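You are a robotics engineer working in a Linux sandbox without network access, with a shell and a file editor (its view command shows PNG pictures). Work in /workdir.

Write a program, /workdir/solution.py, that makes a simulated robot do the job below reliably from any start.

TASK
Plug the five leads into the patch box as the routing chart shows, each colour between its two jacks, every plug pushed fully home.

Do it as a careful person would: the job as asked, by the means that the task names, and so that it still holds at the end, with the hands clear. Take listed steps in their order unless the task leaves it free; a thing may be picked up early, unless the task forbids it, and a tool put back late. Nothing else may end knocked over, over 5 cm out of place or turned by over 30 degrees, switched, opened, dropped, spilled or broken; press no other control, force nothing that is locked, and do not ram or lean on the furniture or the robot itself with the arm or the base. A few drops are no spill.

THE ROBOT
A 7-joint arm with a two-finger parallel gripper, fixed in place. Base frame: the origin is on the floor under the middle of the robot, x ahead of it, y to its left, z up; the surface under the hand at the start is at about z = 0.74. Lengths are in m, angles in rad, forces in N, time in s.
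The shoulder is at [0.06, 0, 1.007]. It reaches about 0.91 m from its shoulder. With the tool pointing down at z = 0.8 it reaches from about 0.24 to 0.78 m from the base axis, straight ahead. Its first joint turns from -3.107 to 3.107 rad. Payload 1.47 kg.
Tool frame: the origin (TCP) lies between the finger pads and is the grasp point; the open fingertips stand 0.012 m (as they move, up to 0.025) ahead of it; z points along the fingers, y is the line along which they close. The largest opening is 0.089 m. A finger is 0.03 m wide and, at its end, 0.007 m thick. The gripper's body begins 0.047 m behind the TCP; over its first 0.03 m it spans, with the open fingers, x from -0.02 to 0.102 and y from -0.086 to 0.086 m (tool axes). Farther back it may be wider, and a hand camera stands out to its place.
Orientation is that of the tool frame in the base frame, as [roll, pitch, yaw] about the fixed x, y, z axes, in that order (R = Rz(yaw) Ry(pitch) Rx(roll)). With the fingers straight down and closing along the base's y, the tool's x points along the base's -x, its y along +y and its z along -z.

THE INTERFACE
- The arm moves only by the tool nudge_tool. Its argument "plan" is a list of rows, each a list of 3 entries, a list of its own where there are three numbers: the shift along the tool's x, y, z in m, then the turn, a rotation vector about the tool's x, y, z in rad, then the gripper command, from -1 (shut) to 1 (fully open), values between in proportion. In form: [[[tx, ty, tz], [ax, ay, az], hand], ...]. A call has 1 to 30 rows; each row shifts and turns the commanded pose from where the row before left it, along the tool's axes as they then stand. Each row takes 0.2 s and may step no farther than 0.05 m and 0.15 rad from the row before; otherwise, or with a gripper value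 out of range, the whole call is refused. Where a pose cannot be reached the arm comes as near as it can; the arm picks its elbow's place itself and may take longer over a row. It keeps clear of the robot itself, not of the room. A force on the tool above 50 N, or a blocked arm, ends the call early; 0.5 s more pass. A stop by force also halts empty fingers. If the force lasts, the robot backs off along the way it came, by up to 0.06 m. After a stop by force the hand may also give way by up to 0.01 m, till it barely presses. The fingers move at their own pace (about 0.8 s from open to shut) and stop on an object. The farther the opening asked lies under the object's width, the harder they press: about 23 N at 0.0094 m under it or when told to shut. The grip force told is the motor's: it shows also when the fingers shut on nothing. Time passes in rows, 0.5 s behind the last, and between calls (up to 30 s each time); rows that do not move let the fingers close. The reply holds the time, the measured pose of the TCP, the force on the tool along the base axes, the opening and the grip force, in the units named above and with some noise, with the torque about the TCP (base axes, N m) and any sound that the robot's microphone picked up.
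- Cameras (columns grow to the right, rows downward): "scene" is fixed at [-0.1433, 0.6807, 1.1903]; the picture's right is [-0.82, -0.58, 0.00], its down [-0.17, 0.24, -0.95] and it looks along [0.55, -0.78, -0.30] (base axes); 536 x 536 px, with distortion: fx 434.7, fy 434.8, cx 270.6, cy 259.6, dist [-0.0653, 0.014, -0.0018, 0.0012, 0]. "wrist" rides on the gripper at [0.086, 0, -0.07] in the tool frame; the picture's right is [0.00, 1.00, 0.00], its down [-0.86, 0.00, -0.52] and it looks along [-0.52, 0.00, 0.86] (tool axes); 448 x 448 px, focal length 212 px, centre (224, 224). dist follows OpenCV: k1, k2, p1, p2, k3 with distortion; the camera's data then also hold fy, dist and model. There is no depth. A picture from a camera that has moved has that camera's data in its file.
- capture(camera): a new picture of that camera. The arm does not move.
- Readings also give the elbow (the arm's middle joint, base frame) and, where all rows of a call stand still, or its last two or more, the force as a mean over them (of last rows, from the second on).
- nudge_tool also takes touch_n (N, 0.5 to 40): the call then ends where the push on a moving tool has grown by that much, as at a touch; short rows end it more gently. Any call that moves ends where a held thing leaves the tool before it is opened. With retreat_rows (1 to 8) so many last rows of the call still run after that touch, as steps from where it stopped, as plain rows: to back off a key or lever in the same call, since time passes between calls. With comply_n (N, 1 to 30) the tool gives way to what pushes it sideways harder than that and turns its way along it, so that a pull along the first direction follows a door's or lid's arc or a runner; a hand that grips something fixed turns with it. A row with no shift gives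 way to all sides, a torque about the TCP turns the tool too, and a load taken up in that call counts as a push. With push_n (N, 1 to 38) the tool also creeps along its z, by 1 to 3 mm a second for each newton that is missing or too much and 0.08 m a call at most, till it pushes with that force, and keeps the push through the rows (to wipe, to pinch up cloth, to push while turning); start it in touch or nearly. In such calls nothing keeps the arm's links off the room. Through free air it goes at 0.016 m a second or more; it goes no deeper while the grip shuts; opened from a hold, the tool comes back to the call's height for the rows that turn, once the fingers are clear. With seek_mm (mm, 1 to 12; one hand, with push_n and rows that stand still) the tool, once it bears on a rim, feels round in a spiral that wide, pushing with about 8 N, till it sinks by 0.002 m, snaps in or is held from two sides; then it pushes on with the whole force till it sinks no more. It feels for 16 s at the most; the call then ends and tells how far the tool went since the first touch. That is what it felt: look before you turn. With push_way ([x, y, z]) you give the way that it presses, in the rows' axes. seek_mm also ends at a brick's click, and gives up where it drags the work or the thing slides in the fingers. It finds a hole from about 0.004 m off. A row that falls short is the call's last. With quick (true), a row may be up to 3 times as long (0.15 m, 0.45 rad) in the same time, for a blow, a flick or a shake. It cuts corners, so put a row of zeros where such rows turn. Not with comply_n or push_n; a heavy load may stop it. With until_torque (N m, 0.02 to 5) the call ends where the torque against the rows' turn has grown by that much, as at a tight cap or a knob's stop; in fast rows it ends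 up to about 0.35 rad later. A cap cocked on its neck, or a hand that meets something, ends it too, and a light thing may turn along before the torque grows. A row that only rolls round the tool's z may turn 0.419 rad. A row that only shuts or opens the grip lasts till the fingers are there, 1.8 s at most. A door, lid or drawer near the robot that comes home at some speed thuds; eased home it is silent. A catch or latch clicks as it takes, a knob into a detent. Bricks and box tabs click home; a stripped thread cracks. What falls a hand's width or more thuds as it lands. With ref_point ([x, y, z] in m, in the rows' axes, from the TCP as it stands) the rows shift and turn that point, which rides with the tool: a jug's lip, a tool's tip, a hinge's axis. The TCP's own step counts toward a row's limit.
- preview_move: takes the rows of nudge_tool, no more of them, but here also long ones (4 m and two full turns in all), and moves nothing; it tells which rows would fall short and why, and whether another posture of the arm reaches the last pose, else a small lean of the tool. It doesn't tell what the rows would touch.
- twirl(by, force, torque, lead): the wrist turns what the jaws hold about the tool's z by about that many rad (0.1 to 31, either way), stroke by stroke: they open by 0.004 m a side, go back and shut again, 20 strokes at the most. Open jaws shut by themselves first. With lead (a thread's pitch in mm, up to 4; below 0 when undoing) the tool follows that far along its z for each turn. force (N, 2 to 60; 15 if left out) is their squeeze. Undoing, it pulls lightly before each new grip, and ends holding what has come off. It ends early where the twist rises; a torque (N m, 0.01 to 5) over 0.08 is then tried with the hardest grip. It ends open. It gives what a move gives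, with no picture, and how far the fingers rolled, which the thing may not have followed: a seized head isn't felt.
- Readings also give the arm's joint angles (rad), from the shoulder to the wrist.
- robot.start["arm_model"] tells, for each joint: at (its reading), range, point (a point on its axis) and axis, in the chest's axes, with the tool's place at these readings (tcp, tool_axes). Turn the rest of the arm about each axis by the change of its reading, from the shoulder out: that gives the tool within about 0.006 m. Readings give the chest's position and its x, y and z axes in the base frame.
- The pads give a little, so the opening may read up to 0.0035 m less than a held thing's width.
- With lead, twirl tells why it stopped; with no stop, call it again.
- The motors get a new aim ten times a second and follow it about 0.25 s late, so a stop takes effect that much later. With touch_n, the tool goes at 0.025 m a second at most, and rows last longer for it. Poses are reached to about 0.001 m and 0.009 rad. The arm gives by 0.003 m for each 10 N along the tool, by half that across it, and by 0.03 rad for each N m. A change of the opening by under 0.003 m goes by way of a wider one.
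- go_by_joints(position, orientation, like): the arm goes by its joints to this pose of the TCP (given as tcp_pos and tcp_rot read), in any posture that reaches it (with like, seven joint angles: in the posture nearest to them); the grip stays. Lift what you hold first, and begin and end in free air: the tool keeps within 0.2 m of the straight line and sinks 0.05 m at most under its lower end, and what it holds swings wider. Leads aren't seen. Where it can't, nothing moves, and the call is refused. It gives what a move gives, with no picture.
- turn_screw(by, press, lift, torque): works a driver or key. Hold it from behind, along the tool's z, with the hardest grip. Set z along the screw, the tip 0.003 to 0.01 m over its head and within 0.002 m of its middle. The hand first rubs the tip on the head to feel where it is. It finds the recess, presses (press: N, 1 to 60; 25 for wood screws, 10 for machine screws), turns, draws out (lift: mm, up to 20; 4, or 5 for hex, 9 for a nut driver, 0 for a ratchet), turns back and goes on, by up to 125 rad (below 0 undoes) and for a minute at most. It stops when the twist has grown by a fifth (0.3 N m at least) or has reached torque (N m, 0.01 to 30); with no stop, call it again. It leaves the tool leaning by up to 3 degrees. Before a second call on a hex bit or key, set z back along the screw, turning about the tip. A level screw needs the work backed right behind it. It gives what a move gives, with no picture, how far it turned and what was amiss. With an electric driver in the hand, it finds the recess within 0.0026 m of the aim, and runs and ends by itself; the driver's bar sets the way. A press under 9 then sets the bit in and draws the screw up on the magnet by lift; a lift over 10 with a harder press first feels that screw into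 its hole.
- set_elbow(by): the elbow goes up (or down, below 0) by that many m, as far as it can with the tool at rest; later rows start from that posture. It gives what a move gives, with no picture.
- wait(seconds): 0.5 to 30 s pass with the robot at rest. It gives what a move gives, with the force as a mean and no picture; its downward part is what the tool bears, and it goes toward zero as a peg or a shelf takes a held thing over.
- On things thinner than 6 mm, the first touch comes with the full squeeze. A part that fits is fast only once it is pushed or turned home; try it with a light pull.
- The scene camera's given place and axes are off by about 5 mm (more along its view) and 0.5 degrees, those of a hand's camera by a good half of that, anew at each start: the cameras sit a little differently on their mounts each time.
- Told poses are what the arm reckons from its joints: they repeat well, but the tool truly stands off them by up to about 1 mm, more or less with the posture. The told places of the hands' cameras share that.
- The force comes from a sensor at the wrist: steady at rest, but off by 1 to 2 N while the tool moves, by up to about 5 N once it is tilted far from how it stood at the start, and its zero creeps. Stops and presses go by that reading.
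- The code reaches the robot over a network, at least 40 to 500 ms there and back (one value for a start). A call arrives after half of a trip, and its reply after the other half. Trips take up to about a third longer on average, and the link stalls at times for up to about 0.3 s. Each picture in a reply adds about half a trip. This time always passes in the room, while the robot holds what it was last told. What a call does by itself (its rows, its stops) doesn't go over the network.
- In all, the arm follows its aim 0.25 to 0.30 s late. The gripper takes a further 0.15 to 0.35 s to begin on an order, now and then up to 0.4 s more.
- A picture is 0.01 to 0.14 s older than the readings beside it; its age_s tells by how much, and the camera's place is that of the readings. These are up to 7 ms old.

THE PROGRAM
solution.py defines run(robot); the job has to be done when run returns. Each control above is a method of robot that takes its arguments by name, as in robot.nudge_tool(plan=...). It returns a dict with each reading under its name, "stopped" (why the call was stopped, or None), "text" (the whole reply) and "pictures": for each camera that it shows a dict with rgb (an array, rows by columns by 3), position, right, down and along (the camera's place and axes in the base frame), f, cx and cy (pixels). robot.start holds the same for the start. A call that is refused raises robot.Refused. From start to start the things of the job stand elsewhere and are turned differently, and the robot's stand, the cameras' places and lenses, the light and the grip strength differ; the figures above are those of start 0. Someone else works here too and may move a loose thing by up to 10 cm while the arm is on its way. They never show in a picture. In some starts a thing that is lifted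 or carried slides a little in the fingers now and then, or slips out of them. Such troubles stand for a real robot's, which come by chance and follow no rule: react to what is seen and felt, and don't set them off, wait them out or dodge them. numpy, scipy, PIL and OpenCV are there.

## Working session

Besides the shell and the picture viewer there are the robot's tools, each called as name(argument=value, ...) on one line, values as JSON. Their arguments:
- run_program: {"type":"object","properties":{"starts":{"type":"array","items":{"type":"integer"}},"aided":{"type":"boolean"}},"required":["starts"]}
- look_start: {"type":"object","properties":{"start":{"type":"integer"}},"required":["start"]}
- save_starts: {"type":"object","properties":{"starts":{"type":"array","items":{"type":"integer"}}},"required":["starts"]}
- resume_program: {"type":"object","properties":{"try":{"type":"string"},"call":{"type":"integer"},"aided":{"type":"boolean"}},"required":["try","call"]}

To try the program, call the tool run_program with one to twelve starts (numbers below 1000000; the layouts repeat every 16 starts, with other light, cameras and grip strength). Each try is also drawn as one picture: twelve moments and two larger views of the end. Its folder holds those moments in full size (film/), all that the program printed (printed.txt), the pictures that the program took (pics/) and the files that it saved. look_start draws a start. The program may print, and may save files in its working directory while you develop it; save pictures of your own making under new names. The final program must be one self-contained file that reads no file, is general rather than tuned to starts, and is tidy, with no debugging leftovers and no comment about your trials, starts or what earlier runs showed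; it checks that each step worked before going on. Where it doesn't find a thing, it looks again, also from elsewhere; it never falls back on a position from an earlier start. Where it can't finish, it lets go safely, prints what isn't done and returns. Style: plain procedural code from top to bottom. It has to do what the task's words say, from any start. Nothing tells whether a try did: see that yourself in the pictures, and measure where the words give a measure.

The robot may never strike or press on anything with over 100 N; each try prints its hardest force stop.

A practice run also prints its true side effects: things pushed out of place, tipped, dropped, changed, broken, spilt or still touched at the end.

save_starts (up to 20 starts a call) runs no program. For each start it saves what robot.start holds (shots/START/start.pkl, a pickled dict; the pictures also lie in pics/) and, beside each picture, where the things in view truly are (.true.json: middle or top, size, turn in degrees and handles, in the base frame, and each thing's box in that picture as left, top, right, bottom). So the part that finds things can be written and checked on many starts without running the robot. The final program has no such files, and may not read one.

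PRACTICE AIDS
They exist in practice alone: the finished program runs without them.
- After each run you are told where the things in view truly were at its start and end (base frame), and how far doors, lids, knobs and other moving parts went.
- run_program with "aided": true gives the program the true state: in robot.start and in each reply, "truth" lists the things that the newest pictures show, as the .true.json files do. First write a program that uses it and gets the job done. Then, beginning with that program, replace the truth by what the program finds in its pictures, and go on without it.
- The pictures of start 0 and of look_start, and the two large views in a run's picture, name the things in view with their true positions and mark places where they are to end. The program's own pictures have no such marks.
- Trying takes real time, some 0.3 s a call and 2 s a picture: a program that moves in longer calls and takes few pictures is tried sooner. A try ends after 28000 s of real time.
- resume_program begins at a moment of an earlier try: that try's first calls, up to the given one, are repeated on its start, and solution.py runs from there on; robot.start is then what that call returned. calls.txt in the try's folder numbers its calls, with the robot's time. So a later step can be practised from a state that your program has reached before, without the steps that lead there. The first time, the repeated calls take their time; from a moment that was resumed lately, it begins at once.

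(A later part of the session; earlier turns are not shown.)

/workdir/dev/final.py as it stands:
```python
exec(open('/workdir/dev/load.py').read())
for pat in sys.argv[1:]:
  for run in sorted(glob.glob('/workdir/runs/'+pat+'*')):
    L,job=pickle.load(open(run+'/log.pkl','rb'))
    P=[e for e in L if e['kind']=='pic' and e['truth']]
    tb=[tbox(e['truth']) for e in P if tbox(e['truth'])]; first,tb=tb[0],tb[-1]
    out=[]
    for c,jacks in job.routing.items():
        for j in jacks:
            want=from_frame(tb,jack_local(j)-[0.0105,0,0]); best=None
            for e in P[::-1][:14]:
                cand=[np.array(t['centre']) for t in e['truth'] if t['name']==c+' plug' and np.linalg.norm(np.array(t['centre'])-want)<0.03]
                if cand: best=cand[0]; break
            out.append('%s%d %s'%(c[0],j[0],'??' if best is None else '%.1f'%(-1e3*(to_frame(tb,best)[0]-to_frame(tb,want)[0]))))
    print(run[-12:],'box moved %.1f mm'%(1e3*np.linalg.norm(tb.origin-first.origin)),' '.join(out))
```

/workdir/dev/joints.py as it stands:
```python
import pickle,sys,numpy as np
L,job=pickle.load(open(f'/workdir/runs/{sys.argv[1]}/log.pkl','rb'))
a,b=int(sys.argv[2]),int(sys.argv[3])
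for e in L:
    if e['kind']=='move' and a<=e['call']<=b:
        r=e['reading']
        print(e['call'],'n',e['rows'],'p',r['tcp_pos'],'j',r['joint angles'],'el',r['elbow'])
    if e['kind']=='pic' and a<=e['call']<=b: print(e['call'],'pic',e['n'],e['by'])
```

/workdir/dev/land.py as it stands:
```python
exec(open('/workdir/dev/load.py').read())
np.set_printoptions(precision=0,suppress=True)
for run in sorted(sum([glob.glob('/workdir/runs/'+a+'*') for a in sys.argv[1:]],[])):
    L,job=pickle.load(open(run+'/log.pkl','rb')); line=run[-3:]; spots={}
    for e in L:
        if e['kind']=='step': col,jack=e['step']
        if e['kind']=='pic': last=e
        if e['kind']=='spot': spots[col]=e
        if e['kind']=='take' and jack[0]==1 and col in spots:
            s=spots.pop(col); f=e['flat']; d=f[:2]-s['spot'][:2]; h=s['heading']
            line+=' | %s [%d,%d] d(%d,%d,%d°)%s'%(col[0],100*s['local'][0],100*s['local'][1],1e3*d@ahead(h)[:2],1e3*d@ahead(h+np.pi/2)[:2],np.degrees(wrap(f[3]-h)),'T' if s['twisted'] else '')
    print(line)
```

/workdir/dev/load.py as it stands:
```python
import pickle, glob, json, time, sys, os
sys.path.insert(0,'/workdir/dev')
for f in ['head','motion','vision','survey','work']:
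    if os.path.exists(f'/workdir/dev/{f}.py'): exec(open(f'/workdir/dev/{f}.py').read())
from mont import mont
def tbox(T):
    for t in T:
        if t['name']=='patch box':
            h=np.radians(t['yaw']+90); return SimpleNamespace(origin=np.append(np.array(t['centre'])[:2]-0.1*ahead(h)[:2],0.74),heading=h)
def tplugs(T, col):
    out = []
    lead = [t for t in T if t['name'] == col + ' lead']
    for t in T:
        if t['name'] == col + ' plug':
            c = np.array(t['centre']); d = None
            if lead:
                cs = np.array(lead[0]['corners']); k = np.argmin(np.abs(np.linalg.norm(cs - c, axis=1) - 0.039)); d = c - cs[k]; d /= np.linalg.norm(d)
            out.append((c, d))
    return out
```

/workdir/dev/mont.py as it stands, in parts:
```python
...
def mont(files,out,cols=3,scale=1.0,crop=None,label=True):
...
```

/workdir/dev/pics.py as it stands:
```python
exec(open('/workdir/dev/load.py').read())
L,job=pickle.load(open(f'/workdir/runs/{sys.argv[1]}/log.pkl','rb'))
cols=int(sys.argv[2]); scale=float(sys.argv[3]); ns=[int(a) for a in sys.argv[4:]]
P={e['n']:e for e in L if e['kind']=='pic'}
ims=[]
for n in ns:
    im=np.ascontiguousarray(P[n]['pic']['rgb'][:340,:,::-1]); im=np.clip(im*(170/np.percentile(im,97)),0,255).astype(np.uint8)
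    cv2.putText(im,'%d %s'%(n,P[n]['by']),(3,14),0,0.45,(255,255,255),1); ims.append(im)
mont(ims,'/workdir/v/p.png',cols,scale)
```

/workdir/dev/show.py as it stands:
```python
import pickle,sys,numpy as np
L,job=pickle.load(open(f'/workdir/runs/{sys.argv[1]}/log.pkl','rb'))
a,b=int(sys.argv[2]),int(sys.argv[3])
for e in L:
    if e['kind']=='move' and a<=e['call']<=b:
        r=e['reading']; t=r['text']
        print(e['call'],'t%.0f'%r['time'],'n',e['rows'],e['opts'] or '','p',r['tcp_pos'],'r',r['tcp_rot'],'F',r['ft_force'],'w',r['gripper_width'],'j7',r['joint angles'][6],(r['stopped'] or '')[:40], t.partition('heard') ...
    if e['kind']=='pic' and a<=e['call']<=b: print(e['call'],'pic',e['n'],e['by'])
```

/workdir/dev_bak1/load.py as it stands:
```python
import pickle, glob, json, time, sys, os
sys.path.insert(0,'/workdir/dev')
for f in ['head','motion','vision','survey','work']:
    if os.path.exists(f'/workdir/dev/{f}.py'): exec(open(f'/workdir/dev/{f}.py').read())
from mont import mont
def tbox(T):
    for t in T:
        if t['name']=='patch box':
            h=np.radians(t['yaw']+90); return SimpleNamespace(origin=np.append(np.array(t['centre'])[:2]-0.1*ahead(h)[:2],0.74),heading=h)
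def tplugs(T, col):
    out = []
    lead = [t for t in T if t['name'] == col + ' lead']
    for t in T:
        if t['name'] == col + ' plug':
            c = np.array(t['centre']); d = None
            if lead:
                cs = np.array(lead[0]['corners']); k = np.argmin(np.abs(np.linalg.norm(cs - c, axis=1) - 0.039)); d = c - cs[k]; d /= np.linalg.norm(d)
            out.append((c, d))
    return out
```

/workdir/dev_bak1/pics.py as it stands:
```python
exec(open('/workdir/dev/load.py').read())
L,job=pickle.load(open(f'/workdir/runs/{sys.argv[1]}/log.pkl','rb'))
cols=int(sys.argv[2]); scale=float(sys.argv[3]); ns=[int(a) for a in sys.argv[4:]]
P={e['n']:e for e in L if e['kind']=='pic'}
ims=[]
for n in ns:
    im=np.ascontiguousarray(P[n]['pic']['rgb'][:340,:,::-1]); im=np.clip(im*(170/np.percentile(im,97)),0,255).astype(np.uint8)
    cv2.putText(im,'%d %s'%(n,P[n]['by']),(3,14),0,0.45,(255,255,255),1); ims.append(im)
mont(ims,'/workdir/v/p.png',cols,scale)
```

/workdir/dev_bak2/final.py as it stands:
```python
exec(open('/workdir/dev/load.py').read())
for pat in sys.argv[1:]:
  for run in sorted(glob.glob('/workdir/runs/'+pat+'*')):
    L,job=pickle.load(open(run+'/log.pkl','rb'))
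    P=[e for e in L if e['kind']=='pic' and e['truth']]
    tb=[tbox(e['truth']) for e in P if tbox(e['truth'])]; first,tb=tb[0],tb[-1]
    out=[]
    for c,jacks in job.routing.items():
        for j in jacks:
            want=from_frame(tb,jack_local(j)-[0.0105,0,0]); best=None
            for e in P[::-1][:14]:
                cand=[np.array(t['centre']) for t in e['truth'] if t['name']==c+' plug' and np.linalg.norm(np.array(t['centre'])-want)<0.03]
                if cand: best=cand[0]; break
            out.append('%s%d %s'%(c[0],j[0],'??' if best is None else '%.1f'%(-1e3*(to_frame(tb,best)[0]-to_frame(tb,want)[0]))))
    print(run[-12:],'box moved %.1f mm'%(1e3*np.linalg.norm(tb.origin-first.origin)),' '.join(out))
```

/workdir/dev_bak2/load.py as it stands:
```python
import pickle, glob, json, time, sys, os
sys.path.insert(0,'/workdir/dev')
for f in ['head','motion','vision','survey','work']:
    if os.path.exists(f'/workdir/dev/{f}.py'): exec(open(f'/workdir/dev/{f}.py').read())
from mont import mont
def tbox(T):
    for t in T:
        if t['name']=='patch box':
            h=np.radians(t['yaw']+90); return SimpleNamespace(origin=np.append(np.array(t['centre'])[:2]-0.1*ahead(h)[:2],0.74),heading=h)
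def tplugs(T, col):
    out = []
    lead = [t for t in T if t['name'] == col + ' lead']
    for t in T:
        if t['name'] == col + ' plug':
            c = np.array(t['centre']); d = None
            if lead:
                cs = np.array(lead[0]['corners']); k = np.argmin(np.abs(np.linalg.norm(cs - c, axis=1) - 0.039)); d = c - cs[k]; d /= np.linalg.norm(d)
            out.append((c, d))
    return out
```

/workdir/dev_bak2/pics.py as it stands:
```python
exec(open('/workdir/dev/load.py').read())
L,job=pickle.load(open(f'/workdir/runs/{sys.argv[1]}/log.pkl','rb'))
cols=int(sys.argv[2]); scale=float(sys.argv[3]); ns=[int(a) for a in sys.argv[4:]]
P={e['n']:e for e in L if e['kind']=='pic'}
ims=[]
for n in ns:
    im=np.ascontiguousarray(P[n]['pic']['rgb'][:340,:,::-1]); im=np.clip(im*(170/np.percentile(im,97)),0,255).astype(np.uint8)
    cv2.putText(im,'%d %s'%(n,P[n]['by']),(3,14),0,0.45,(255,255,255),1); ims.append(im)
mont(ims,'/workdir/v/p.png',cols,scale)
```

```bash
cd /workdir && python3 dev/brief.py 025 q | cut -c1-330; python3 dev/final.py 025; python3 dev/land.py 025; cat dev/moved.py; python3 dev/moved.py 024 025
```

```text
== 025_start296 end 1223s c432 p100 seeks 6 All five leads are plugged in.
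576s c202 p44 blue,(1,0) take0.72 box2+4 HAND2/-18 spot[-0.0,0.33] r0.119 TW
      c219 p49 PUTDOWN pose=[0.465, 0.28, 0.7465, 0.9327, 0.0]
      c226 p49 FAILED step=(blue, (1, 0))
656s c226 p49 blue,(1,0) EFFORT1 take0.85 box2+5 h-1/-1 push1 12.6 p2(1.3 s1 9N) p2(0.3 s1 17N) seat-1.5
1009s c346 p75 yellow,(1,6) take0.93
      c358 p79 ASIDE side=-1.0000 box3+4 h-1/-0 push1 11.1 p2(1.4 s1 9N) p2(-0.1 s1 15N) p2(-0.3 s1 18N) seat-0.5
== 025_start297 end 991s c418 p92 seeks 4 All five leads are plugged in.
139s c63 p16 red,(0,1) take0.94 spot[-0.08,0.29] r0.070 TW
      c82 p20 SHORT pos=(0.4904, 0.3649, 1.3149) why=: row 6 (row 6: joint 1 at its end (1 is at the shoulder); short by 0.008 m and 0.017 rad) joints allow a turn about 
      c83 p20 SHORT pos=(0.4881, 0.3693, 1.3149) why=: row 1 (row 1: joint 1 at its end (1 is at the shoulder); short by 0.005 m and 0.017 rad) joints allow a turn about 
      c84 p20 SHORT pos=(0.4866, 0.3734, 1.3153) why=: row 1 (row 1: joint 1 at its end (1 is at the shoulder); short by 0.005 m and 0.0 rad) joints allow a turn about th
      c85 p20 SHORT pos=(0.4741, 0.3954, 1.3080) why=: row 4 (row 4: joint 1 at its end (1 is at the shoulder); short by 0.014 m and 0.017 rad) joints allow a turn about 
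      c86 p20 SHORT pos=(0.4678, 0.4076, 1.3041) why=: row 3 (row 3: joint 1 at its end (1 is at the shoulder); short by 0.013 m and 0.017 rad) joints allow a turn about 
      c87 p20 SHORT pos=(0.4633, 0.4158, 1.3018) why=: row 2 (row 2: joint 1 at its end (1 is at the shoulder); short by 0.006 m and 0.017 rad) joints allow a turn about  box9+1 h-2/0 push1 27.2 seek 3.3 p2(3.2 s0 12N) p2(1.8 s0 14N) p2(-0.2 s1 14N) p2(-1.3 s1 16N) p2(-1.5 s1 18N) seat-1.5
948s c389 p79 inspect,(9,9) seat-1.0 seat-1.0 seatNONE seatNONE seat-1.5 seat-1.0 seat-1.0 seat-1.5 seat-1.0 seat-2.0 seat-1.0 seat-1.0
== 025_start298 end 946s c401 p90 seeks 5 All five leads are plugged in.
== 025_start299 end 1098s c486 p111 seeks 3 All five leads are plugged in.
641s c272 p58 green,(0,4) take0.95 GRIP a11.3 w21.6
      c289 p61 FAILED step=(green, (0, 4))
677s c289 p61 green,(0,4) take0.96 GRIP a7.6 w21.6
      c306 p64 FAILED step=(green, (0, 4))
700s c306 p64 green,(0,4) EFFORT1 EFFORT1 EFFORT2 EFFORT2
      c328 p74 FAILED step=(green, (0, 4))
732s c328 p74 green,(0,4)
      c331 p75 CABLE colour=green GRIP a0.0 w2.7 spot[-0.07,0.27] r0.095 spot[-0.11,0.19] r0.045
      c348 p77 PUTDOWN pose=[0.325, 0.31, 0.7465, 1.7332, 0.0]
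      c354 p77 FAILED step=(green, (0, 4))
1055s c455 p98 inspect,(9,9) seat-1.0 seat-1.5 seatNONE seatNONE seat-1.0 seat-1.0 seat-1.0 seat-2.0 seat-1.0 seat-1.0 seat-0.5 seat-1.0
== 025_start300 end 1070s c400 p90 seeks 1 All five leads are plugged in.
== 025_start301 end 1046s c403 p90 seeks 8 All five leads are plugged in.
== 025_start302 end 904s c402 p90 seeks 3 All five leads are plugged in.
807s c344 p72 green,(1,2) take0.94 box2+9 HAND1/-4 push1 9.7 p2(2.0 s0 12N) p2(-1.7 s1 12N) p2(-2.7 s1 16N) seat-2.0
== 025_start303 end 1034s c406 p92 seeks 8 All five leads are plugged in.
853s c320 p65 green,(1,2) take0.95 box4+7 HAND-4/-1 push1 12.9 p2(1.0 s1 9N) p2(0.3 s1 17N) seat-1.0
993s c379 p79 inspect,(9,9) seatNONE seatNONE seat-0.5 seat-0.5 seat-0.5 seat-0.5 seat-0.5 seat-1.0 seat-0.5 seat-1.0 seat-0.5 seat-0.5
== 025_start310 end 964s c408 p91 seeks 3 All five leads are plugged in.
918s c378 p79 inspect,(9,9) seat-1.0 seat-1.0 seat-0.5 seat-0.5 seatNONE seat-1.0 seat-1.5 seat-0.5 seat-2.0 seat-0.5 seat-0.5
025_start296 box moved 0.0 mm r0 0.9 r1 0.9 o0 0.6 o1 0.3 y0 0.8 y1 1.8 g0 0.5 g1 0.6 b0 1.2 b1 -0.0
025_start297 box moved 0.0 mm r0 1.0 r1 0.3 o0 0.7 o1 1.0 y0 0.9 y1 1.0 g0 0.5 g1 0.2 b0 0.2 b1 0.6
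025_start298 box moved 0.0 mm r0 1.1 r1 0.6 o0 0.7 o1 0.9 y0 0.5 y1 0.6 g0 1.1 g1 1.2 b0 0.4 b1 1.6
025_start299 box moved 0.0 mm r0 -0.8 r1 0.5 o0 -1.0 o1 -0.8 y0 0.8 y1 1.0 g0 0.7 g1 0.3 b0 0.4 b1 -1.0
025_start300 box moved 0.0 mm r0 0.1 r1 0.3 o0 -0.0 o1 0.3 y0 -0.1 y1 0.3 g0 -0.1 g1 0.3 b0 -0.1 b1 0.3
025_start301 box moved 0.0 mm r0 0.5 r1 0.5 o0 0.5 o1 0.5 y0 0.5 y1 0.5 g0 0.5 g1 0.5 b0 0.5 b1 0.5
025_start302 box moved 0.0 mm r0 0.6 r1 0.6 o0 0.4 o1 0.2 y0 0.4 y1 0.2 g0 0.2 g1 0.4 b0 0.8 b1 1.1
025_start303 box moved 0.0 mm r0 0.6 r1 0.3 o0 0.0 o1 0.6 y0 0.8 y1 0.6 g0 0.2 g1 0.5 b0 0.5 b1 -0.0
025_start310 box moved 0.0 mm r0 0.6 r1 0.6 o0 1.4 o1 1.2 y0 0.4 y1 0.2 g0 0.2 g1 0.4 b0 0.8 b1 1.0
296 | r [-15,32] d(-27,28,-29°) | o [0,33] d(16,9,-12°) | b [1,-26] d(16,22,-6°) | b [0,32] d(-112,23,-33°)T | y [6,-30] d(3,-5,13°) | g [-2,26] d(8,-22,-32°)
297 | r [-7,29] d(-23,23,-32°)T | o [-18,30] d(0,-22,-24°)T | b [-1,-26] d(10,-10,9°) | g [2,-27] d(2,-3,13°) | y [16,-27] d(-1,-15,-2°)
298 | o [-11,33] d(14,1,-9°) | b [-9,-26] d(-6,10,26°) | r [-9,-15] d(9,-2,19°) | g [3,-27] d(12,-7,14°) | y [-7,-29] d(1,-4,19°)
299 | o [-8,-17] d(-8,15,31°) | r [-9,29] d(-11,27,-32°) | b [-8,-19] d(44,2,16°) | g [6,-33] d(-5,23,-23°) | y [-4,-29] d(-2,2,41°)
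300 | o [-9,-8] d(-25,-27,29°) | r [-5,29] d(-18,23,-35°) | b [-9,-15] d(-4,3,38°) | g [-2,-31] d(1,0,11°) | y [9,-28] d(7,-2,21°)
301 | o [-6,38] d(0,7,-24°) | r [5,33] d(21,-2,-20°) | b [-6,-25] d(0,10,21°) | g [10,-31] d(-1,-13,14°) | y [-4,-29] d(-3,3,26°)
302 | o [-9,-15] d(0,0,17°) | r [-6,29] d(-11,24,-30°) | b [-8,-16] d(-21,-2,36°) | y [-3,-28] d(29,19,-28°) | g [-6,24] d(3,-6,-30°)
303 | r [-6,39] d(-3,-5,-27°) | o [1,32] d(18,13,-15°) | b [-10,-14] d(4,5,36°) | g [-6,-35] d(-9,0,13°) | y [5,-32] d(3,6,31°)
310 | r [0,27] d(-10,31,-24°) | o [-9,34] d(0,-5,-29°) | b [-9,-16] d(-2,3,40°) | g [8,-30] d(-20,9,32°) | y [-6,-29] d(2,-5,25°)
exec(open('/workdir/dev/load.py').read())
for run in sorted(glob.glob('/workdir/runs/'+sys.argv[1]+'*')):
    L,job=pickle.load(open(run+'/log.pkl','rb')); last={}; active=None; print(run[-12:])
    for e in L:
        if e['kind']=='step': active=e['step'][0]
        if e['kind']=='pic' and e['truth']:
            for t in e['truth']:
                if t['name'].endswith('plug'): continue
                c=np.array(t['centre']); n=t['name']
                if n in last and n!='%s lead'%active and np.linalg.norm(c-last[n][0])>(0.02 if 'lead' in n else 0.0015):
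                    print('  p%d->%d'%(last[n][1],e['n']),active,n,last[n][0],'->',c,t.get('yaw'), ('est %s %.1f'%(np.round(from_frame(e['box'],[0.1,0,0]),3),np.degrees(e['box'].heading)-90) if n=='patch box' else ''))
                last[n]=(c,e['n'])
    tb=[tbox(e['truth']) for e in L if e['kind']=='pic' and tbox(e['truth'])][-1]
    print('  final box err',np.round(1e3*to_frame(tb,job.box.origin),1))
024_start288
  p41->42 red orange lead [0.345 0.257 0.767] -> [0.316 0.174 0.822] None 
  p42->43 red orange lead [0.316 0.174 0.822] -> [0.311 0.17  0.803] None 
  p43->44 red orange lead [0.311 0.17  0.803] -> [0.324 0.151 0.798] None 
  p76->77 green yellow lead [ 0.293 -0.057  0.775] -> [ 0.302 -0.037  0.771] None 
  final box err [ 0.7  0.6 -0.2]
024_start289
  p76->77 green yellow lead [ 0.407 -0.007  0.77 ] -> [0.402 0.023 0.783] None 
  final box err [-0.4  0.3  0. ]
024_start290
  p27->28 orange red lead [0.316 0.199 0.749] -> [0.329 0.181 0.776] None 
  p41->42 red orange lead [0.343 0.184 0.801] -> [0.334 0.147 0.821] None 
  p76->77 green yellow lead [ 0.357 -0.123  0.77 ] -> [ 0.35  -0.087  0.795] None 
  p77->78 green yellow lead [ 0.35  -0.087  0.795] -> [ 0.354 -0.096  0.766] None 
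  final box err [-1.7 -1.4 -0.1]
024_start291
  p96->97 inspect yellow lead [0.329 0.065 0.79 ] -> [ 0.462 -0.102  0.801] None 
  final box err [-1.6  1.2 -0.1]
024_start292
  p51->52 blue red lead [0.313 0.2   0.799] -> [0.318 0.192 0.777] None 
  final box err [-1.3  0.9  0. ]
024_start293
  p48->49 red orange lead [0.282 0.181 0.773] -> [0.277 0.131 0.771] None 
  p76->77 green yellow lead [ 0.325 -0.12   0.768] -> [ 0.324 -0.104  0.785] None 
  final box err [ 1.8 -0.9 -0.2]
024_start294
  p63->84 yellow baffle thumb nut [0.53  0.162 0.423] -> [0.53  0.106 0.423] 90.0 
  final box err [-0.5 -1.9  0.3]
024_start295
  p76->77 green yellow lead [ 0.273 -0.106  0.77 ] -> [ 0.266 -0.083  0.778] None 
  final box err [ 0.8 -1.3  0. ]
```

```bash
cd /workdir && cat > dev/moved2.py <<'EOF'
exec(open('/workdir/dev/load.py').read())
names=set()
for run in sorted(sum([glob.glob('/workdir/runs/'+a+'*') for a in sys.argv[1:]],[])):
    try: L,job=pickle.load(open(run+'/log.pkl','rb'))
    except Exception as ex: continue
    first={}; touched=set(); active=None; seen=set()
    for e in L:
        if e['kind']=='step': active=e['step'][0]
        if e['kind']=='grip': touched.add(active)
        if e['kind']=='pic' and e['truth']:
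            for t in e['truth']:
                n=t['name']; c=np.array(t['centre'])
                if n.endswith('plug') or n.split()[0] in touched and n.endswith('lead'): continue
                if n.endswith('lead') or 'box' in n or 'chart' in n:
                    names.add(n)
                    if n in first and np.linalg.norm(c-first[n])>0.012 and n not in seen:
                        seen.add(n); print(run[-12:],'p',e['n'],e['by'],'active',active,n,first[n],'->',c)
                    first.setdefault(n,c)
print(names)
EOF
python3 dev/moved2.py 00 01 02; python3 dev/joints.py 025_start297 55 92; python3 dev/pics.py 025_start299 3 1.3 59 60 61 63 64 75;  python3 dev/show.py 025_start299 274 306 | cut -c1-200
```

```text
55 n 6 p [0.3672, 0.2741, 0.7857] j [1.241, 0.176, -0.499, 2.452, 0.161, 0.546, -2.306] el [0.1148, 0.084, 1.2868]
56 n 3 p [0.3701, 0.2734, 0.7856] j [1.234, 0.183, -0.497, 2.443, 0.164, 0.552, -2.313] el [0.1159, 0.0849, 1.2868]
57 n 2 p [0.3701, 0.2734, 0.7856] j [1.232, 0.185, -0.496, 2.442, 0.166, 0.555, -2.318] el [0.1172, 0.085, 1.2868]
58 n 1 p [0.3701, 0.2733, 0.7857] j [1.23, 0.182, -0.494, 2.443, 0.166, 0.553, -2.318] el [0.1162, 0.0838, 1.2869]
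59 n 1 p [0.3692, 0.2729, 0.7855] j [1.237, 0.178, -0.497, 2.449, 0.148, 0.55, -2.3] el [0.1162, 0.0838, 1.2869]
60 n 3 p [0.3694, 0.273, 0.8055] j [1.243, 0.119, -0.511, 2.442, 0.089, 0.607, -2.257] el [0.11, 0.0681, 1.293]
61 n 3 p [0.3693, 0.2731, 0.8657] j [1.237, -0.04, -0.51, 2.395, -0.038, 0.789, -2.162] el [0.0949, 0.024, 1.3021]
62 n 3 p [0.3678, 0.2743, 0.8654] j [1.237, -0.045, -0.508, 2.403, -0.03, 0.778, -2.159] el [0.0947, 0.023, 1.3021]
63 pic 16 look_at_jack
64 n 10 p [0.3682, 0.2757, 1.1895] j [1.257, -0.155, -0.459, 1.545, -0.068, 1.737, -2.117] el [0.083, -0.0063, 1.3041]
66 n 5 p [0.3513, 0.09, 1.1597] j [0.012, -0.539, 0.188, 1.969, 0.091, 1.702, 2.733] el [-0.0461, 0.008, 1.285]
67 pic 17 look_over_box
68 n 12 p [0.2349, -0.1411, 0.8964] j [-0.127, -0.991, -0.545, 2.908, -0.487, 1.194, 1.346] el [-0.162, 0.001, 1.2049]
69 pic 18 look_down_at
70 n 4 p [0.234, -0.1722, 0.8167] j [-0.134, -0.681, -0.803, 2.976, -0.689, 0.803, 1.318] el [-0.0999, -0.0168, 1.2581]
71 pic 19 take_plug
72 n 4 p [0.2348, -0.1725, 0.7869] j [-0.099, -0.513, -0.876, 2.991, -0.719, 0.62, 1.33] el [-0.0579, -0.0289, 1.2791]
73 n 3 p [0.234, -0.1717, 0.7859] j [-0.103, -0.518, -0.887, 2.997, -0.721, 0.614, 1.312] el [-0.0599, -0.029, 1.278]
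74 n 13 p [0.234, -0.1718, 0.7666] j [-0.059, -0.386, -0.942, 3.004, -0.719, 0.476, 1.306] el [-0.0241, -0.0378, 1.2902]
75 n 1 p [0.234, -0.1719, 0.7666] j [-0.059, -0.387, -0.942, 3.004, -0.719, 0.476, 1.306] el [-0.0241, -0.0378, 1.2902]
76 pic 20 do_step
77 n 5 p [0.2333, -0.1717, 0.8954] j [-0.138, -0.923, -0.635, 2.855, -0.541, 1.157, 1.288] el [-0.1501, -0.0018, 1.218]
78 n 30 p [0.3759, -0.1865, 1.2822] j [0.948, -0.843, -0.494, 1.775, -0.976, 1.873, -1.778] el [-0.0298, -0.1669, 1.2361]
79 n 4 p [0.3894, -0.1846, 1.3164] j [1.035, -0.773, -0.506, 1.646, -1.038, 1.916, -2.11] el [-0.0061, -0.1609, 1.2491]
80 n 3 p [0.392, -0.184, 1.315] j [1.037, -0.77, -0.511, 1.648, -1.037, 1.911, -2.107] el [-0.005, -0.16, 1.249]
81 n 30 p [0.5278, 0.2604, 1.3142] j [2.723, -0.281, -1.759, 1.031, -0.586, 1.649, -2.508] el [0.1639, 0.01, 1.286]
82 n 15 p [0.4904, 0.3649, 1.3149] j [3.067, -0.447, -1.655, 0.937, -0.873, 1.703, -2.445] el [0.1939, 0.0419, 1.2691]
83 n 10 p [0.4881, 0.3693, 1.3149] j [3.054, -0.445, -1.641, 0.955, -0.869, 1.686, -2.44] el [0.194, 0.0409, 1.2699]
84 n 10 p [0.4866, 0.3734, 1.3153] j [3.074, -0.449, -1.648, 0.946, -0.874, 1.689, -2.442] el [0.194, 0.0429, 1.269]
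85 n 16 p [0.4741, 0.3954, 1.308] j [3.051, -0.424, -1.651, 1.019, -0.827, 1.614, -2.429] el [0.1889, 0.041, 1.2719]
86 n 14 p [0.4678, 0.4076, 1.3041] j [3.051, -0.424, -1.639, 1.047, -0.831, 1.585, -2.419] el [0.1881, 0.041, 1.273]
87 n 13 p [0.4633, 0.4158, 1.3018] j [3.074, -0.429, -1.646, 1.051, -0.838, 1.581, -2.414] el [0.189, 0.044, 1.2719]
88 n 30 p [0.4493, 0.4367, 1.2859] j [3.037, -0.424, -1.606, 1.145, -0.84, 1.513, -2.395] el [0.1872, 0.04, 1.2731]
89 n 30 p [0.4342, 0.4559, 1.2717] j [3.025, -0.424, -1.578, 1.218, -0.845, 1.459, -2.375] el [0.1861, 0.0381, 1.2738]
90 n 30 p [0.4181, 0.4747, 1.2579] j [3.025, -0.426, -1.56, 1.281, -0.855, 1.41, -2.358] el [0.1861, 0.0381, 1.2738]
91 n 30 p [0.3989, 0.4947, 1.2441] j [3.061, -0.429, -1.567, 1.325, -0.873, 1.377, -2.34] el [0.1859, 0.0432, 1.2731]
92 n 8 p [0.3952, 0.4988, 1.2411] j [3.07, -0.431, -1.569, 1.332, -0.876, 1.372, -2.335] el [0.1859, 0.044, 1.2729]
275 t652 n 5  p [0.4346, 0.0769, 1.1599] r [-3.14, -0.007, -2.642] F [-0.2, 0.5, 0.3] w 0.0216 j7 2.794  
276 pic 59 look_over_box
277 t658 n 25  p [0.6124, -0.132, 0.896] r [-3.138, 0.004, 0.448] F [-0.2, 0.8, 0.4] w 0.0216 j7 -0.677  
278 t659 n 3  p [0.6137, -0.1309, 0.8974] r [3.135, 0.002, 0.447] F [0.1, 0.5, 0.4] w 0.0216 j7 -0.668  
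279 pic 60 look_down_at
280 t666 n 30  p [0.682, -0.0991, 0.8957] r [-3.14, 0.0, -2.822] F [0.0, 0.3, 0.7] w 0.0216 j7 2.494  
281 t668 n 4  p [0.6825, -0.0992, 0.8161] r [-3.14, -0.001, -2.82] F [-0.1, 0.4, 0.2] w 0.0216 j7 2.464  
282 pic 61 take_plug
283 t669 n 4  p [0.6821, -0.0996, 0.7872] r [-3.14, 0.0, -2.812] F [0.2, 0.5, 0.7] w 0.0216 j7 2.443  
284 t672 n 13 {'touch_n': 4} p [0.6825, -0.1003, 0.7776] r [-3.14, -0.002, -2.812] F [0.2, 0.0, 1.6] w 0.0216 j7 2.44 stopped in row 10: the force on the tool 
285 t673 n 1  p [0.6828, -0.1005, 0.7775] r [-3.14, 0.0, -2.812] F [0.1, -0.3, 4.2] w 0.0216 j7 2.44  
286 t673 n 1  p [0.6834, -0.1009, 0.7775] r [3.142, -0.002, -2.812] F [0.0, 0.7, 1.6] w 0.0216 j7 2.44  
287 t674 n 1  p [0.6832, -0.1008, 0.7775] r [-3.14, 0.0, -2.812] F [-0.1, 0.8, 1.0] w 0.0216 j7 2.44  
288 t675 n 3  p [0.6829, -0.1005, 0.7971] r [-3.14, 0.0, -2.812] F [0.4, 0.4, 0.6] w 0.0216 j7 2.447  
289 t677 n 3  p [0.6829, -0.1003, 0.8573] r [-3.14, 0.0, -2.812] F [0.3, 0.6, -0.2] w 0.0216 j7 2.468  
290 t680 n 13  p [0.4333, 0.0778, 1.1596] r [-3.14, 0.003, -2.639] F [0.4, 0.6, 0.2] w 0.0216 j7 2.93  
291 t681 n 3  p [0.435, 0.076, 1.1595] r [-3.14, 0.003, -2.639] F [0.4, 0.4, 0.4] w 0.0216 j7 2.925  
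292 pic 62 look_over_box
293 t685 n 12  p [0.7117, -0.0907, 0.8963] r [-3.138, 0.002, -2.822] F [0.3, 0.5, 0.7] w 0.0216 j7 2.517  
294 t686 n 3  p [0.7117, -0.089, 0.8959] r [3.136, -0.002, -2.824] F [0.4, 0.4, 0.6] w 0.0216 j7 2.519  
295 pic 63 look_down_at
296 t688 n 4  p [0.681, -0.0996, 0.8163] r [3.14, -0.002, -2.803] F [-0.2, 0.5, 0.6] w 0.0216 j7 2.436  
297 pic 64 take_plug
298 t690 n 4  p [0.6801, -0.0999, 0.7903] r [3.14, -0.003, -2.812] F [-0.1, 0.9, 0.8] w 0.0216 j7 2.435  
299 t692 n 13 {'touch_n': 4} p [0.6801, -0.0999, 0.7777] r [3.14, -0.003, -2.812] F [0.2, 0.5, 1.2] w 0.0216 j7 2.429 stopped in row 12: the force on the tool 
300 t693 n 1  p [0.6805, -0.1001, 0.7777] r [3.14, -0.001, -2.812] F [-0.2, 0.4, 3.6] w 0.0216 j7 2.428  
301 t695 n 4 {'touch_n': 4} p [0.6806, -0.1004, 0.7776] r [3.14, -0.003, -2.812] F [0.1, 0.5, 1.6] w 0.0216 j7 2.428 stopped in row 4: the force on the tool  
302 t696 n 1  p [0.6802, -0.1, 0.7777] r [-3.141, -0.001, -2.812] F [0.3, -0.2, 4.2] w 0.0216 j7 2.428  
303 t696 n 1  p [0.6795, -0.0991, 0.778] r [3.14, -0.003, -2.812] F [0.3, 0.3, 1.7] w 0.0216 j7 2.429  
304 t697 n 1  p [0.6797, -0.0992, 0.778] r [3.14, -0.003, -2.812] F [0.3, 0.3, 1.4] w 0.0216 j7 2.429  
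305 t698 n 3  p [0.6795, -0.0993, 0.7977] r [-3.141, -0.003, -2.812] F [0.3, 0.5, 0.5] w 0.0216 j7 2.436  
306 t700 n 3  p [0.6799, -0.0989, 0.8572] r [-3.141, -0.003, -2.812] F [-0.1, 1.0, 0.1] w 0.0216 j7 2.459  Traceback (most recent call last):
  File "/workdir/dev/moved2.py", line 8, in <module>
    if e['kind']=='step': active=e['step'][0]
       ~^^^^^^^^
KeyError: 'kind'
```

View /workdir/v/p.png

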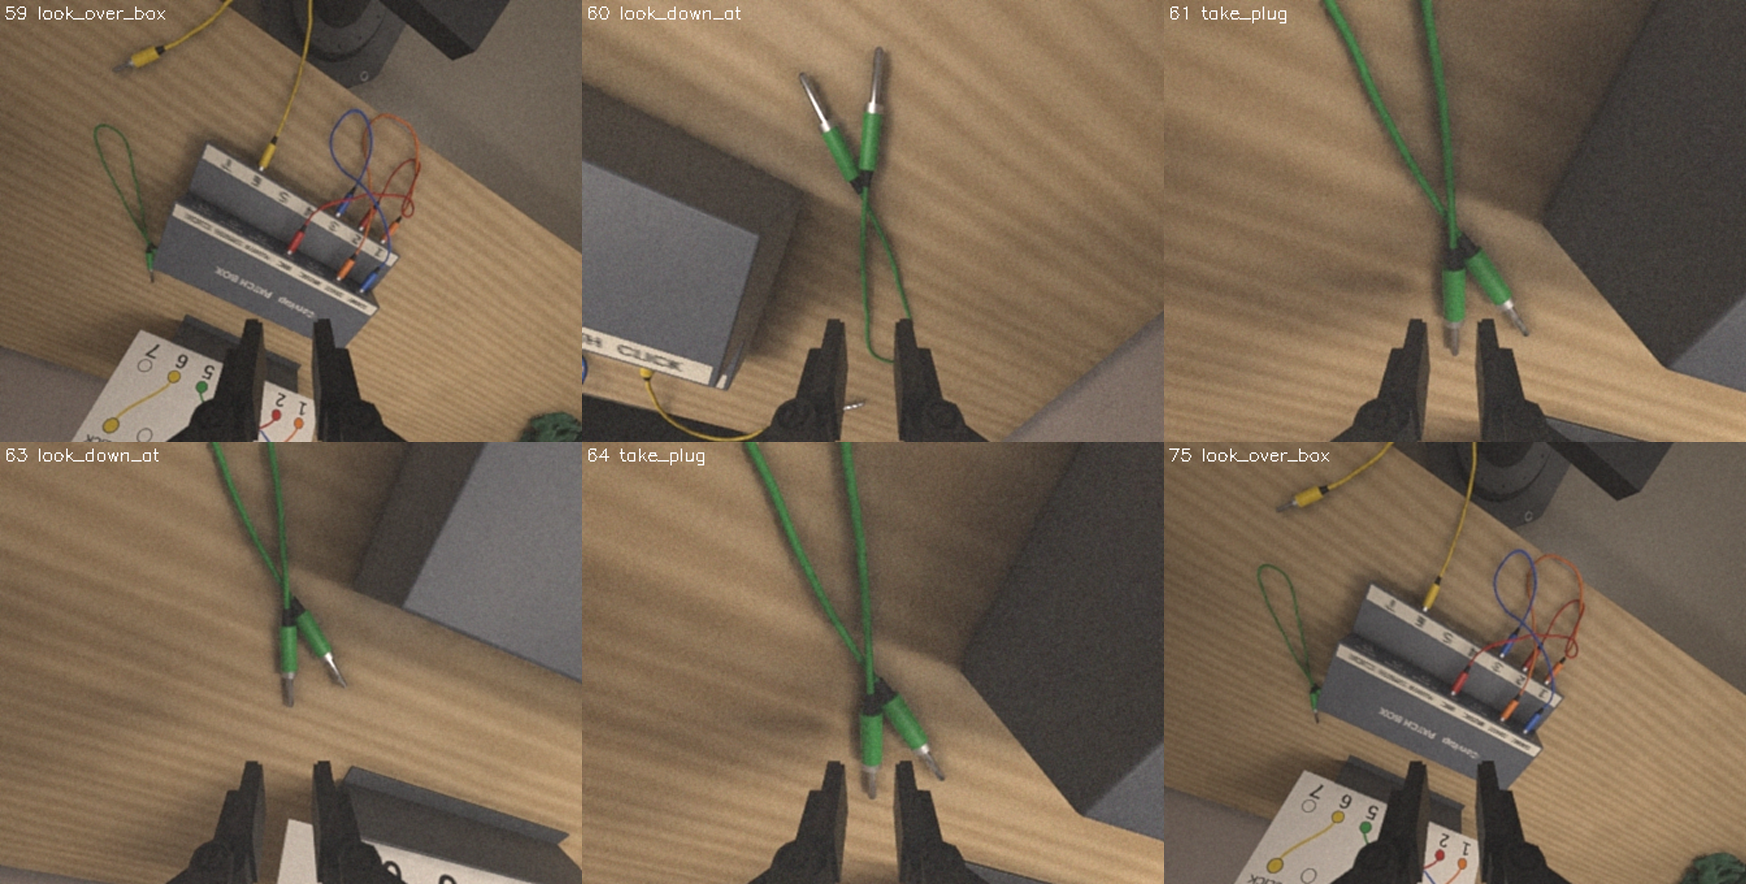

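```bash
cd /workdir && sed -i "s/if e\['kind'\]=='step'/if 'kind' not in e: continue\n        if e['kind']=='step'/" dev/moved2.py && python3 dev/moved2.py 01 02 2>&1 | tail -40; python3 dev/brief.py 025_start299 | cut -c1-200; python3 dev/pics.py 025_start299 3 1.3 7 8 9 31 32 33
```

```text
011_start224 p 14 plug_in active yellow yellow lead [ 0.41  -0.334  0.742] -> [0.227 0.034 0.785]
011_start224 p 27 plug_in active orange orange lead [ 0.301 -0.177  0.743] -> [0.248 0.3   0.787]
011_start224 p 34 plug_in active red red lead [ 0.334 -0.296  0.742] -> [0.28  0.233 0.788]
011_start224 p 53 plug_in active blue blue lead [ 0.479 -0.317  0.742] -> [0.314 0.004 0.799]
011_start224 p 66 plug_in active green green lead [ 0.586 -0.33   0.745] -> [ 0.326 -0.088  0.791]
011_start226 p 14 plug_in active red red lead [ 0.396 -0.373  0.742] -> [0.308 0.033 0.785]
011_start226 p 27 plug_in active orange orange lead [ 0.311 -0.297  0.742] -> [0.288 0.09  0.788]
011_start226 p 40 plug_in active yellow yellow lead [ 0.483 -0.395  0.742] -> [ 0.288 -0.129  0.79 ]
011_start226 p 53 plug_in active blue blue lead [ 0.545 -0.397  0.742] -> [ 0.319 -0.056  0.784]
011_start229 p 14 plug_in active red red lead [ 0.369 -0.346  0.742] -> [0.268 0.213 0.778]
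011_start229 p 27 plug_in active orange orange lead [ 0.301 -0.294  0.742] -> [0.22  0.087 0.773]
011_start229 p 40 plug_in active yellow yellow lead [ 0.461 -0.405  0.743] -> [ 0.255 -0.132  0.788]
011_start229 p 53 plug_in active blue blue lead [ 0.531 -0.371  0.742] -> [ 0.331 -0.056  0.801]
011_start232 p 14 plug_in active red red lead [ 0.34  -0.498  0.742] -> [ 0.235 -0.003  0.781]
011_start232 p 27 plug_in active orange orange lead [ 0.221 -0.48   0.742] -> [0.296 0.226 0.782]
011_start232 p 40 plug_in active yellow yellow lead [ 0.418 -0.463  0.742] -> [ 0.202 -0.142  0.781]
011_start232 p 53 plug_in active blue blue lead [ 0.496 -0.472  0.742] -> [ 0.217 -0.058  0.794]
011_start232 p 66 plug_in active green green lead [ 0.621 -0.435  0.742] -> [ 0.267 -0.15   0.807]
013_start249 p 100 plug_in active orange patch box [0.459 0.105 0.792] -> [0.464 0.123 0.792]
013_start251 p 53 plug_in active blue green lead [ 0.631 -0.22   0.743] -> [ 0.56  -0.147  0.745]
014_start265 p 14 plug_in active red orange lead [ 0.259 -0.191  0.744] -> [ 0.361 -0.206  0.748]
014_start267 p 53 plug_in active blue green lead [ 0.631 -0.22   0.743] -> [ 0.565 -0.158  0.745]
014_start269 p 14 plug_in active red orange lead [ 0.292 -0.431  0.744] -> [ 0.382 -0.294  0.748]
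014_start270 p 53 plug_in active blue green lead [ 0.647 -0.276  0.744] -> [ 0.555 -0.14   0.742]
017_start264 p 4 spy active None yellow lead [ 0.215 -0.15   0.759] -> [ 0.169 -0.244  0.763]
018_start256 p 2 insert active None orange lead [0.317 0.16  0.773] -> [0.317 0.161 0.786]
019_start256 p 3 look_down_at active blue orange lead [0.322 0.156 0.778] -> [0.311 0.185 0.78 ]
019_start256 p 3 look_down_at active blue red lead [0.339 0.171 0.767] -> [0.293 0.236 0.758]
019_start256 p 6 plug_in active blue yellow lead [ 0.307 -0.072  0.771] -> [ 0.297 -0.046  0.777]
022_start280 p 2 run active None yellow lead [0.307 0.18  1.087] -> [0.314 0.143 1.088]
023_start280 p 2 run active None yellow lead [0.309 0.177 1.086] -> [0.304 0.179 1.041]
025_start299 p 35 plug_in active blue green lead [ 0.631 -0.22   0.743] -> [ 0.569 -0.164  0.745]
025_start301 p 14 plug_in active red orange lead [ 0.292 -0.431  0.744] -> [ 0.388 -0.287  0.749]
025_start302 p 35 plug_in active blue green lead [ 0.647 -0.276  0.744] -> [ 0.564 -0.167  0.748]
{'blue lead', 'patch box', 'green lead', 'yellow lead', 'red lead', 'orange lead', 'routing chart'}
== 025_start299 end 1098s c486 p111 seeks 3 All five leads are plugged in.
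 table 0.7400
33s c24 p9 red,(0,1) take0.95 spot[-0.09,0.29] r0.070 box10+0 h0/-0 push1 11.3 p2(1.1 s0 9N) p2(-0.5 s1 16N) seat-1.5
128s c59 p16 orange,(0,0) take0.94 spot[-0.08,-0.17] r0.070 box8+1 h2/1 push1 18.0 seek 3.6 p2(3.2 s0 14N) p2(0.9 s0 13N) p2(-0.9 s1 14N) p2(-1.0 s1 17N) seat-1.0
237s c100 p23 orange,(1,1) take0.95 box7+2 h1/0 push1 11.0 p2(1.6 s0 9N) p2(-0.3 s1 16N) seat-1.0
306s c133 p30 blue,(0,2) take0.88 spot[-0.09,-0.2] r0.065 box8+2 h2/1 push1 11.5 p2(1.7 s0 9N) p2(-0.6 s1 13N) p2(-0.7 s1 17N) seat-1.5
408s c172 p37 red,(1,3) take0.95 box5+4 h0/0 push1 16.2 seek 5.6 p2(2.2 s0 14N) p2(-0.1 s1 14N) p2(-1.1 s1 18N) seat-1.0
473s c202 p44 blue,(1,0) take0.86 box2+5 h-0/-1 push1 28.3 seek 10.2 p2(1.1 s1 12N) p2(-0.3 s1 15N) p2(-0.6 s1 19N) seat-1.5
544s c235 p51 yellow,(0,5) take0.94 spot[-0.05,-0.3] r0.048 box4+6 h2/1 push1 11.3 p2(0.5 s1 9N) p2(-1.1 s1 20N) seat-0.5
641s c272 p58 green,(0,4) take0.95 GRIP a11.3 w21.6
      c289 p61 FAILED step=(green, (0, 4))
677s c289 p61 green,(0,4) take0.96 GRIP a7.6 w21.6
      c306 p64 FAILED step=(green, (0, 4))
700s c306 p64 green,(0,4) EFFORT1 EFFORT1 EFFORT2 EFFORT2
      c328 p74 FAILED step=(green, (0, 4))
732s c328 p74 green,(0,4)
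      c331 p75 CABLE colour=green GRIP a0.0 w2.7 spot[-0.07,0.27] r0.095 spot[-0.11,0.19] r0.045
      c348 p77 PUTDOWN pose=[0.325, 0.31, 0.7465, 1.7332, 0.0]
      c354 p77 FAILED step=(green, (0, 4))
816s c354 p77 green,(0,4) take0.94 spot[0.07,-0.34] r0.078 box4+5 h-1/-1 push1 12.4 p2(2.5 s0 9N) p2(-0.0 s1 15N) p2(-0.1 s1 17N) seat-1.5
922s c394 p84 green,(1,2) take0.96 box4+7 h1/-1 push1 11.4 p2(1.7 s0 11N) p2(-0.8 s1 12N) p2(-1.7 s1 18N) seat-1.5
992s c424 p91 yellow,(1,6) take0.94 box2+5 h-1/-1 push1 11.1 p2(0.5 s1 9N) p2(-0.2 s1 18N) seat-1.0
1055s c455 p98 inspect,(9,9) seat-1.0 seat-1.5 seatNONE seatNONE seat-1.0 seat-1.0 seat-1.0 seat-2.0 seat-1.0 seat-1.0 seat-0.5 seat-1.0
```

View /workdir/v/p.png

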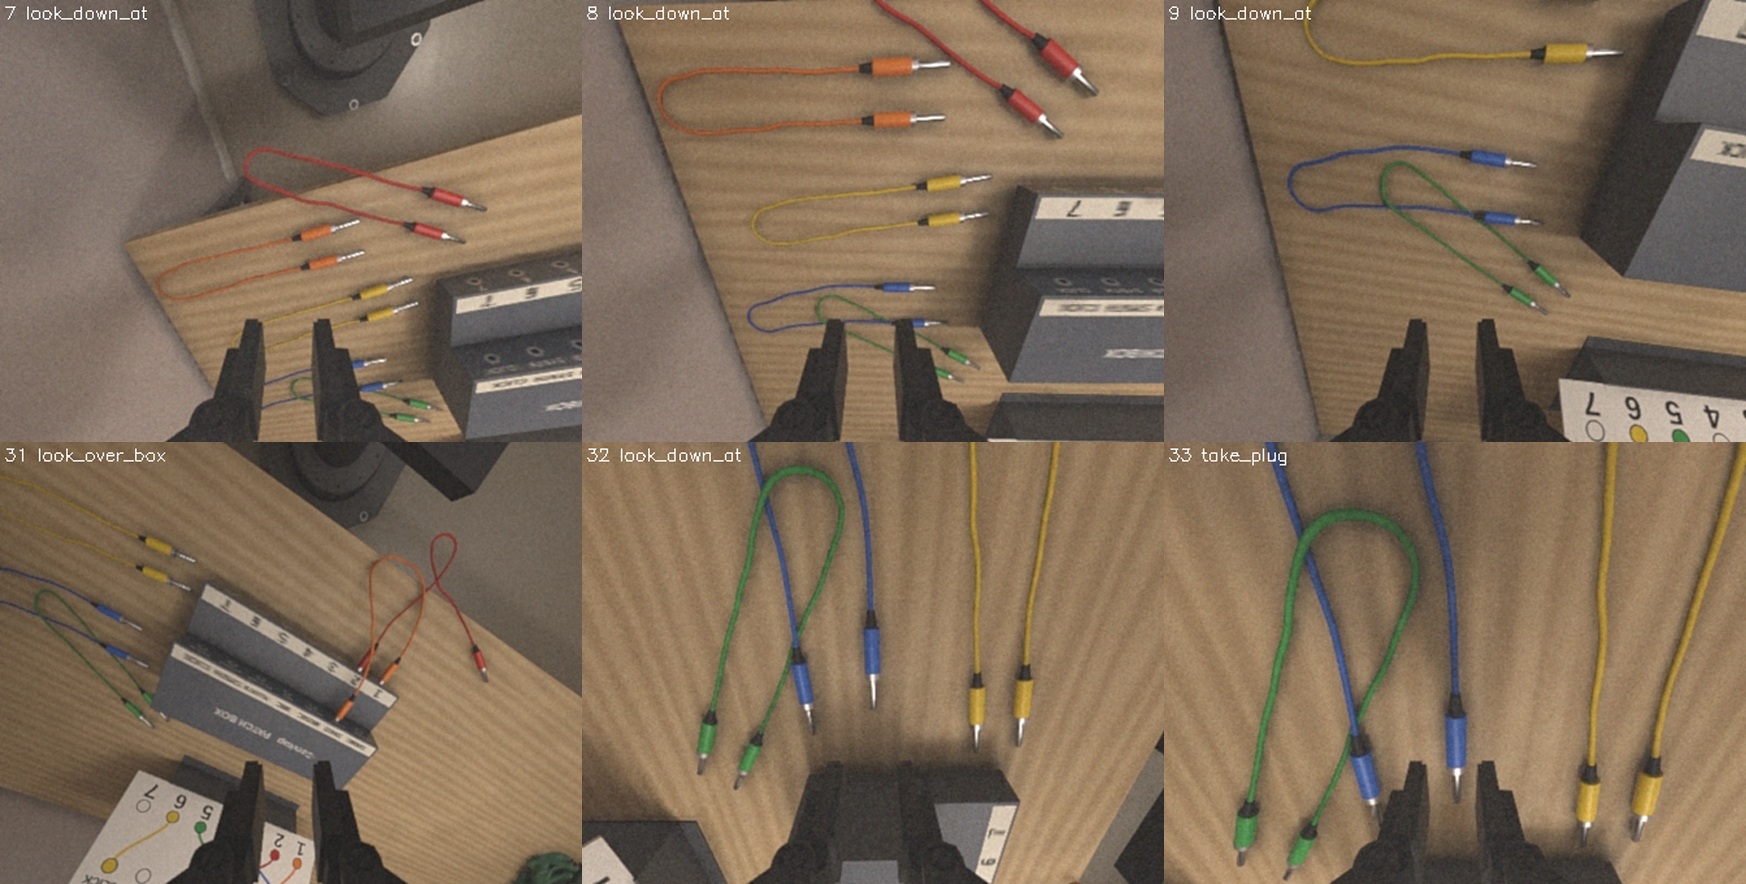

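```bash
cd /workdir && cat > dev/pics2.py <<'EOF'
exec(open('/workdir/dev/load.py').read())
cols=int(sys.argv[1]); scale=float(sys.argv[2]); ims=[]
for a in sys.argv[3:]:
    run,ns=a.split(':'); run=glob.glob('/workdir/runs/*'+run)[-1]
    L,job=pickle.load(open(run+'/log.pkl','rb')); P={e['n']:e for e in L if e['kind']=='pic'}
    for n in map(int,ns.split(',')):
        im=np.ascontiguousarray(P[n]['pic']['rgb'][:340,:,::-1]); im=np.clip(im*(170/np.percentile(im,97)),0,255).astype(np.uint8)
        cv2.putText(im,'%s %d %s'%(run[-3:],n,P[n]['by']),(3,14),0,0.45,(255,255,255),1); ims.append(im)
mont(ims,'/workdir/v/p.png',cols,scale)
EOF
python3 dev/pics2.py 3 1.3 301:7,11,18 302:9,32,59; python3 dev/brief.py 025_start301 | cut -c1-120;  python3 dev/brief.py 025_start302 | cut -c1-120
```

```text
== 025_start301 end 1046s c403 p90 seeks 8 All five leads are plugged in.
 table 0.7396
42s c24 p9 red,(0,1) take0.96 spot[0.05,0.34] r0.120 box10+0 h-0/1 push1 26.4 seek 4.4 p2(2.4 s0 12N) p2(-0.5 s1 12N) p2
156s c62 p16 orange,(0,0) take0.91 spot[-0.07,0.38] r0.087 box8+1 h0/0 push1 28.7 seek 5.8 p2(2.6 s0 13N) p2(0.3 s1 13N)
282s c103 p23 orange,(1,1) take0.95 box7+2 h-2/0 push1 28.5 seek 8.5 p2(2.3 s0 12N) p2(-0.5 s1 14N) p2(-0.7 s1 18N) seat
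358s c136 p30 blue,(0,2) take0.88 spot[-0.06,-0.25] r0.095 box8+2 h-2/-0 push1 28.6 seek 9.4 p2(2.3 s0 10N) p2(-0.1 s1 1
474s c176 p37 red,(1,3) take0.94 box8+4 h-1/0 push1 16.2 seek 0.0 p2(-0.1 s1 12N) p2(-1.3 s1 16N) p2(-1.7 s1 18N) seat-1
552s c207 p44 blue,(1,0) take0.91 box2+5 h1/1 push1 15.9 p2(3.2 s0 9N) p2(0.0 s1 12N) p2(-0.1 s1 17N) seat-1.0
630s c239 p51 yellow,(0,5) take0.93 spot[-0.05,-0.3] r0.106 box4+6 h-2/-1 push1 18.6 seek 3.0 p2(2.7 s0 11N) p2(-0.4 s1 
745s c276 p58 green,(0,4) take0.97 spot[0.1,-0.31] r0.104 box4+6 h-1/-0 push1 28.1 seek 6.1 p2(2.5 s0 9N) p2(-0.9 s1 12N
854s c314 p65 green,(1,2) take0.96 box4+7 h0/-1 push1 28.2 seek 10.3 p2(1.2 s1 10N) p2(-0.1 s1 17N) seat-1.5
934s c345 p72 yellow,(1,6) take0.94 box2+5 h-0/0 push1 11.2 p2(1.5 s0 9N) p2(-0.4 s1 15N) p2(-0.6 s1 18N) seat-1.5
1002s c376 p79 inspect,(9,9) seat0.0 seat-1.0 seat-1.5 seat-0.5 seat-2.0 seat-2.0 seat-1.0 seat-1.5 seat-1.0 seat-1.0
== 025_start302 end 904s c402 p90 seeks 3 All five leads are plugged in.
 table 0.7400
33s c24 p9 orange,(0,0) take0.96 spot[-0.09,-0.16] r0.075 box9+0 h1/2 push1 10.6 p2(3.5 s0 10N) p2(0.0 s1 11N) p2(-1.3 s
130s c62 p16 red,(0,1) take0.95 spot[-0.06,0.29] r0.070 box9+1 h-0/-1 push1 27.5 seek 7.2 p2(3.3 s0 9N) p2(-0.4 s1 11N) 
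238s c103 p23 orange,(1,1) take0.95 box6+1 h0/1 push1 10.4 p2(1.3 s0 10N) p2(-1.1 s1 12N) p2(-1.4 s1 18N) seat-1.0
306s c135 p30 blue,(0,2) take0.90 spot[-0.09,-0.17] r0.075 box8+2 h1/0 push1 11.1 p2(2.0 s0 9N) p2(-0.6 s1 12N) p2(-1.1 
407s c173 p37 red,(1,3) take0.94 box7+4 h1/2 push1 15.2 p2(2.8 s0 9N) p2(-1.6 s1 11N) p2(-1.7 s1 21N) seat-1.0
470s c202 p44 blue,(1,0) take0.93 box2+5 h-0/-0 push1 28.0 seek 9.4 p2(1.6 s0 11N) p2(-1.1 s1 13N) p2(-1.3 s1 17N) seat-
537s c235 p51 yellow,(0,5) take0.95 spot[-0.04,-0.29] r0.064 box4+6 h1/0 push1 11.2 p2(4.6 s0 14N) p2(3.0 s0 14N) p2(1.9
638s c276 p58 green,(0,4) take0.96 spot[-0.06,0.25] r0.070 box4+6 h-0/1 push1 10.3 p2(1.7 s0 9N) p2(-1.6 s1 11N) p2(-1.8
744s c313 p65 yellow,(1,6) take0.96 box4+4 h-1/-1 push1 28.7 seek 9.5 p2(0.4 s1 10N) p2(-0.6 s1 15N) p2(-0.6 s1 19N) sea
807s c344 p72 green,(1,2) take0.94 box2+9 HAND1/-4 push1 9.7 p2(2.0 s0 12N) p2(-1.7 s1 12N) p2(-2.7 s1 16N) seat-2.0
866s c374 p79 inspect,(9,9) seat-1.0 seat-1.5 seat-1.0 seat-1.0 seat-1.5 seat-2.0 seat-1.0 seat-1.5 seat-1.0 seat-1.0
```

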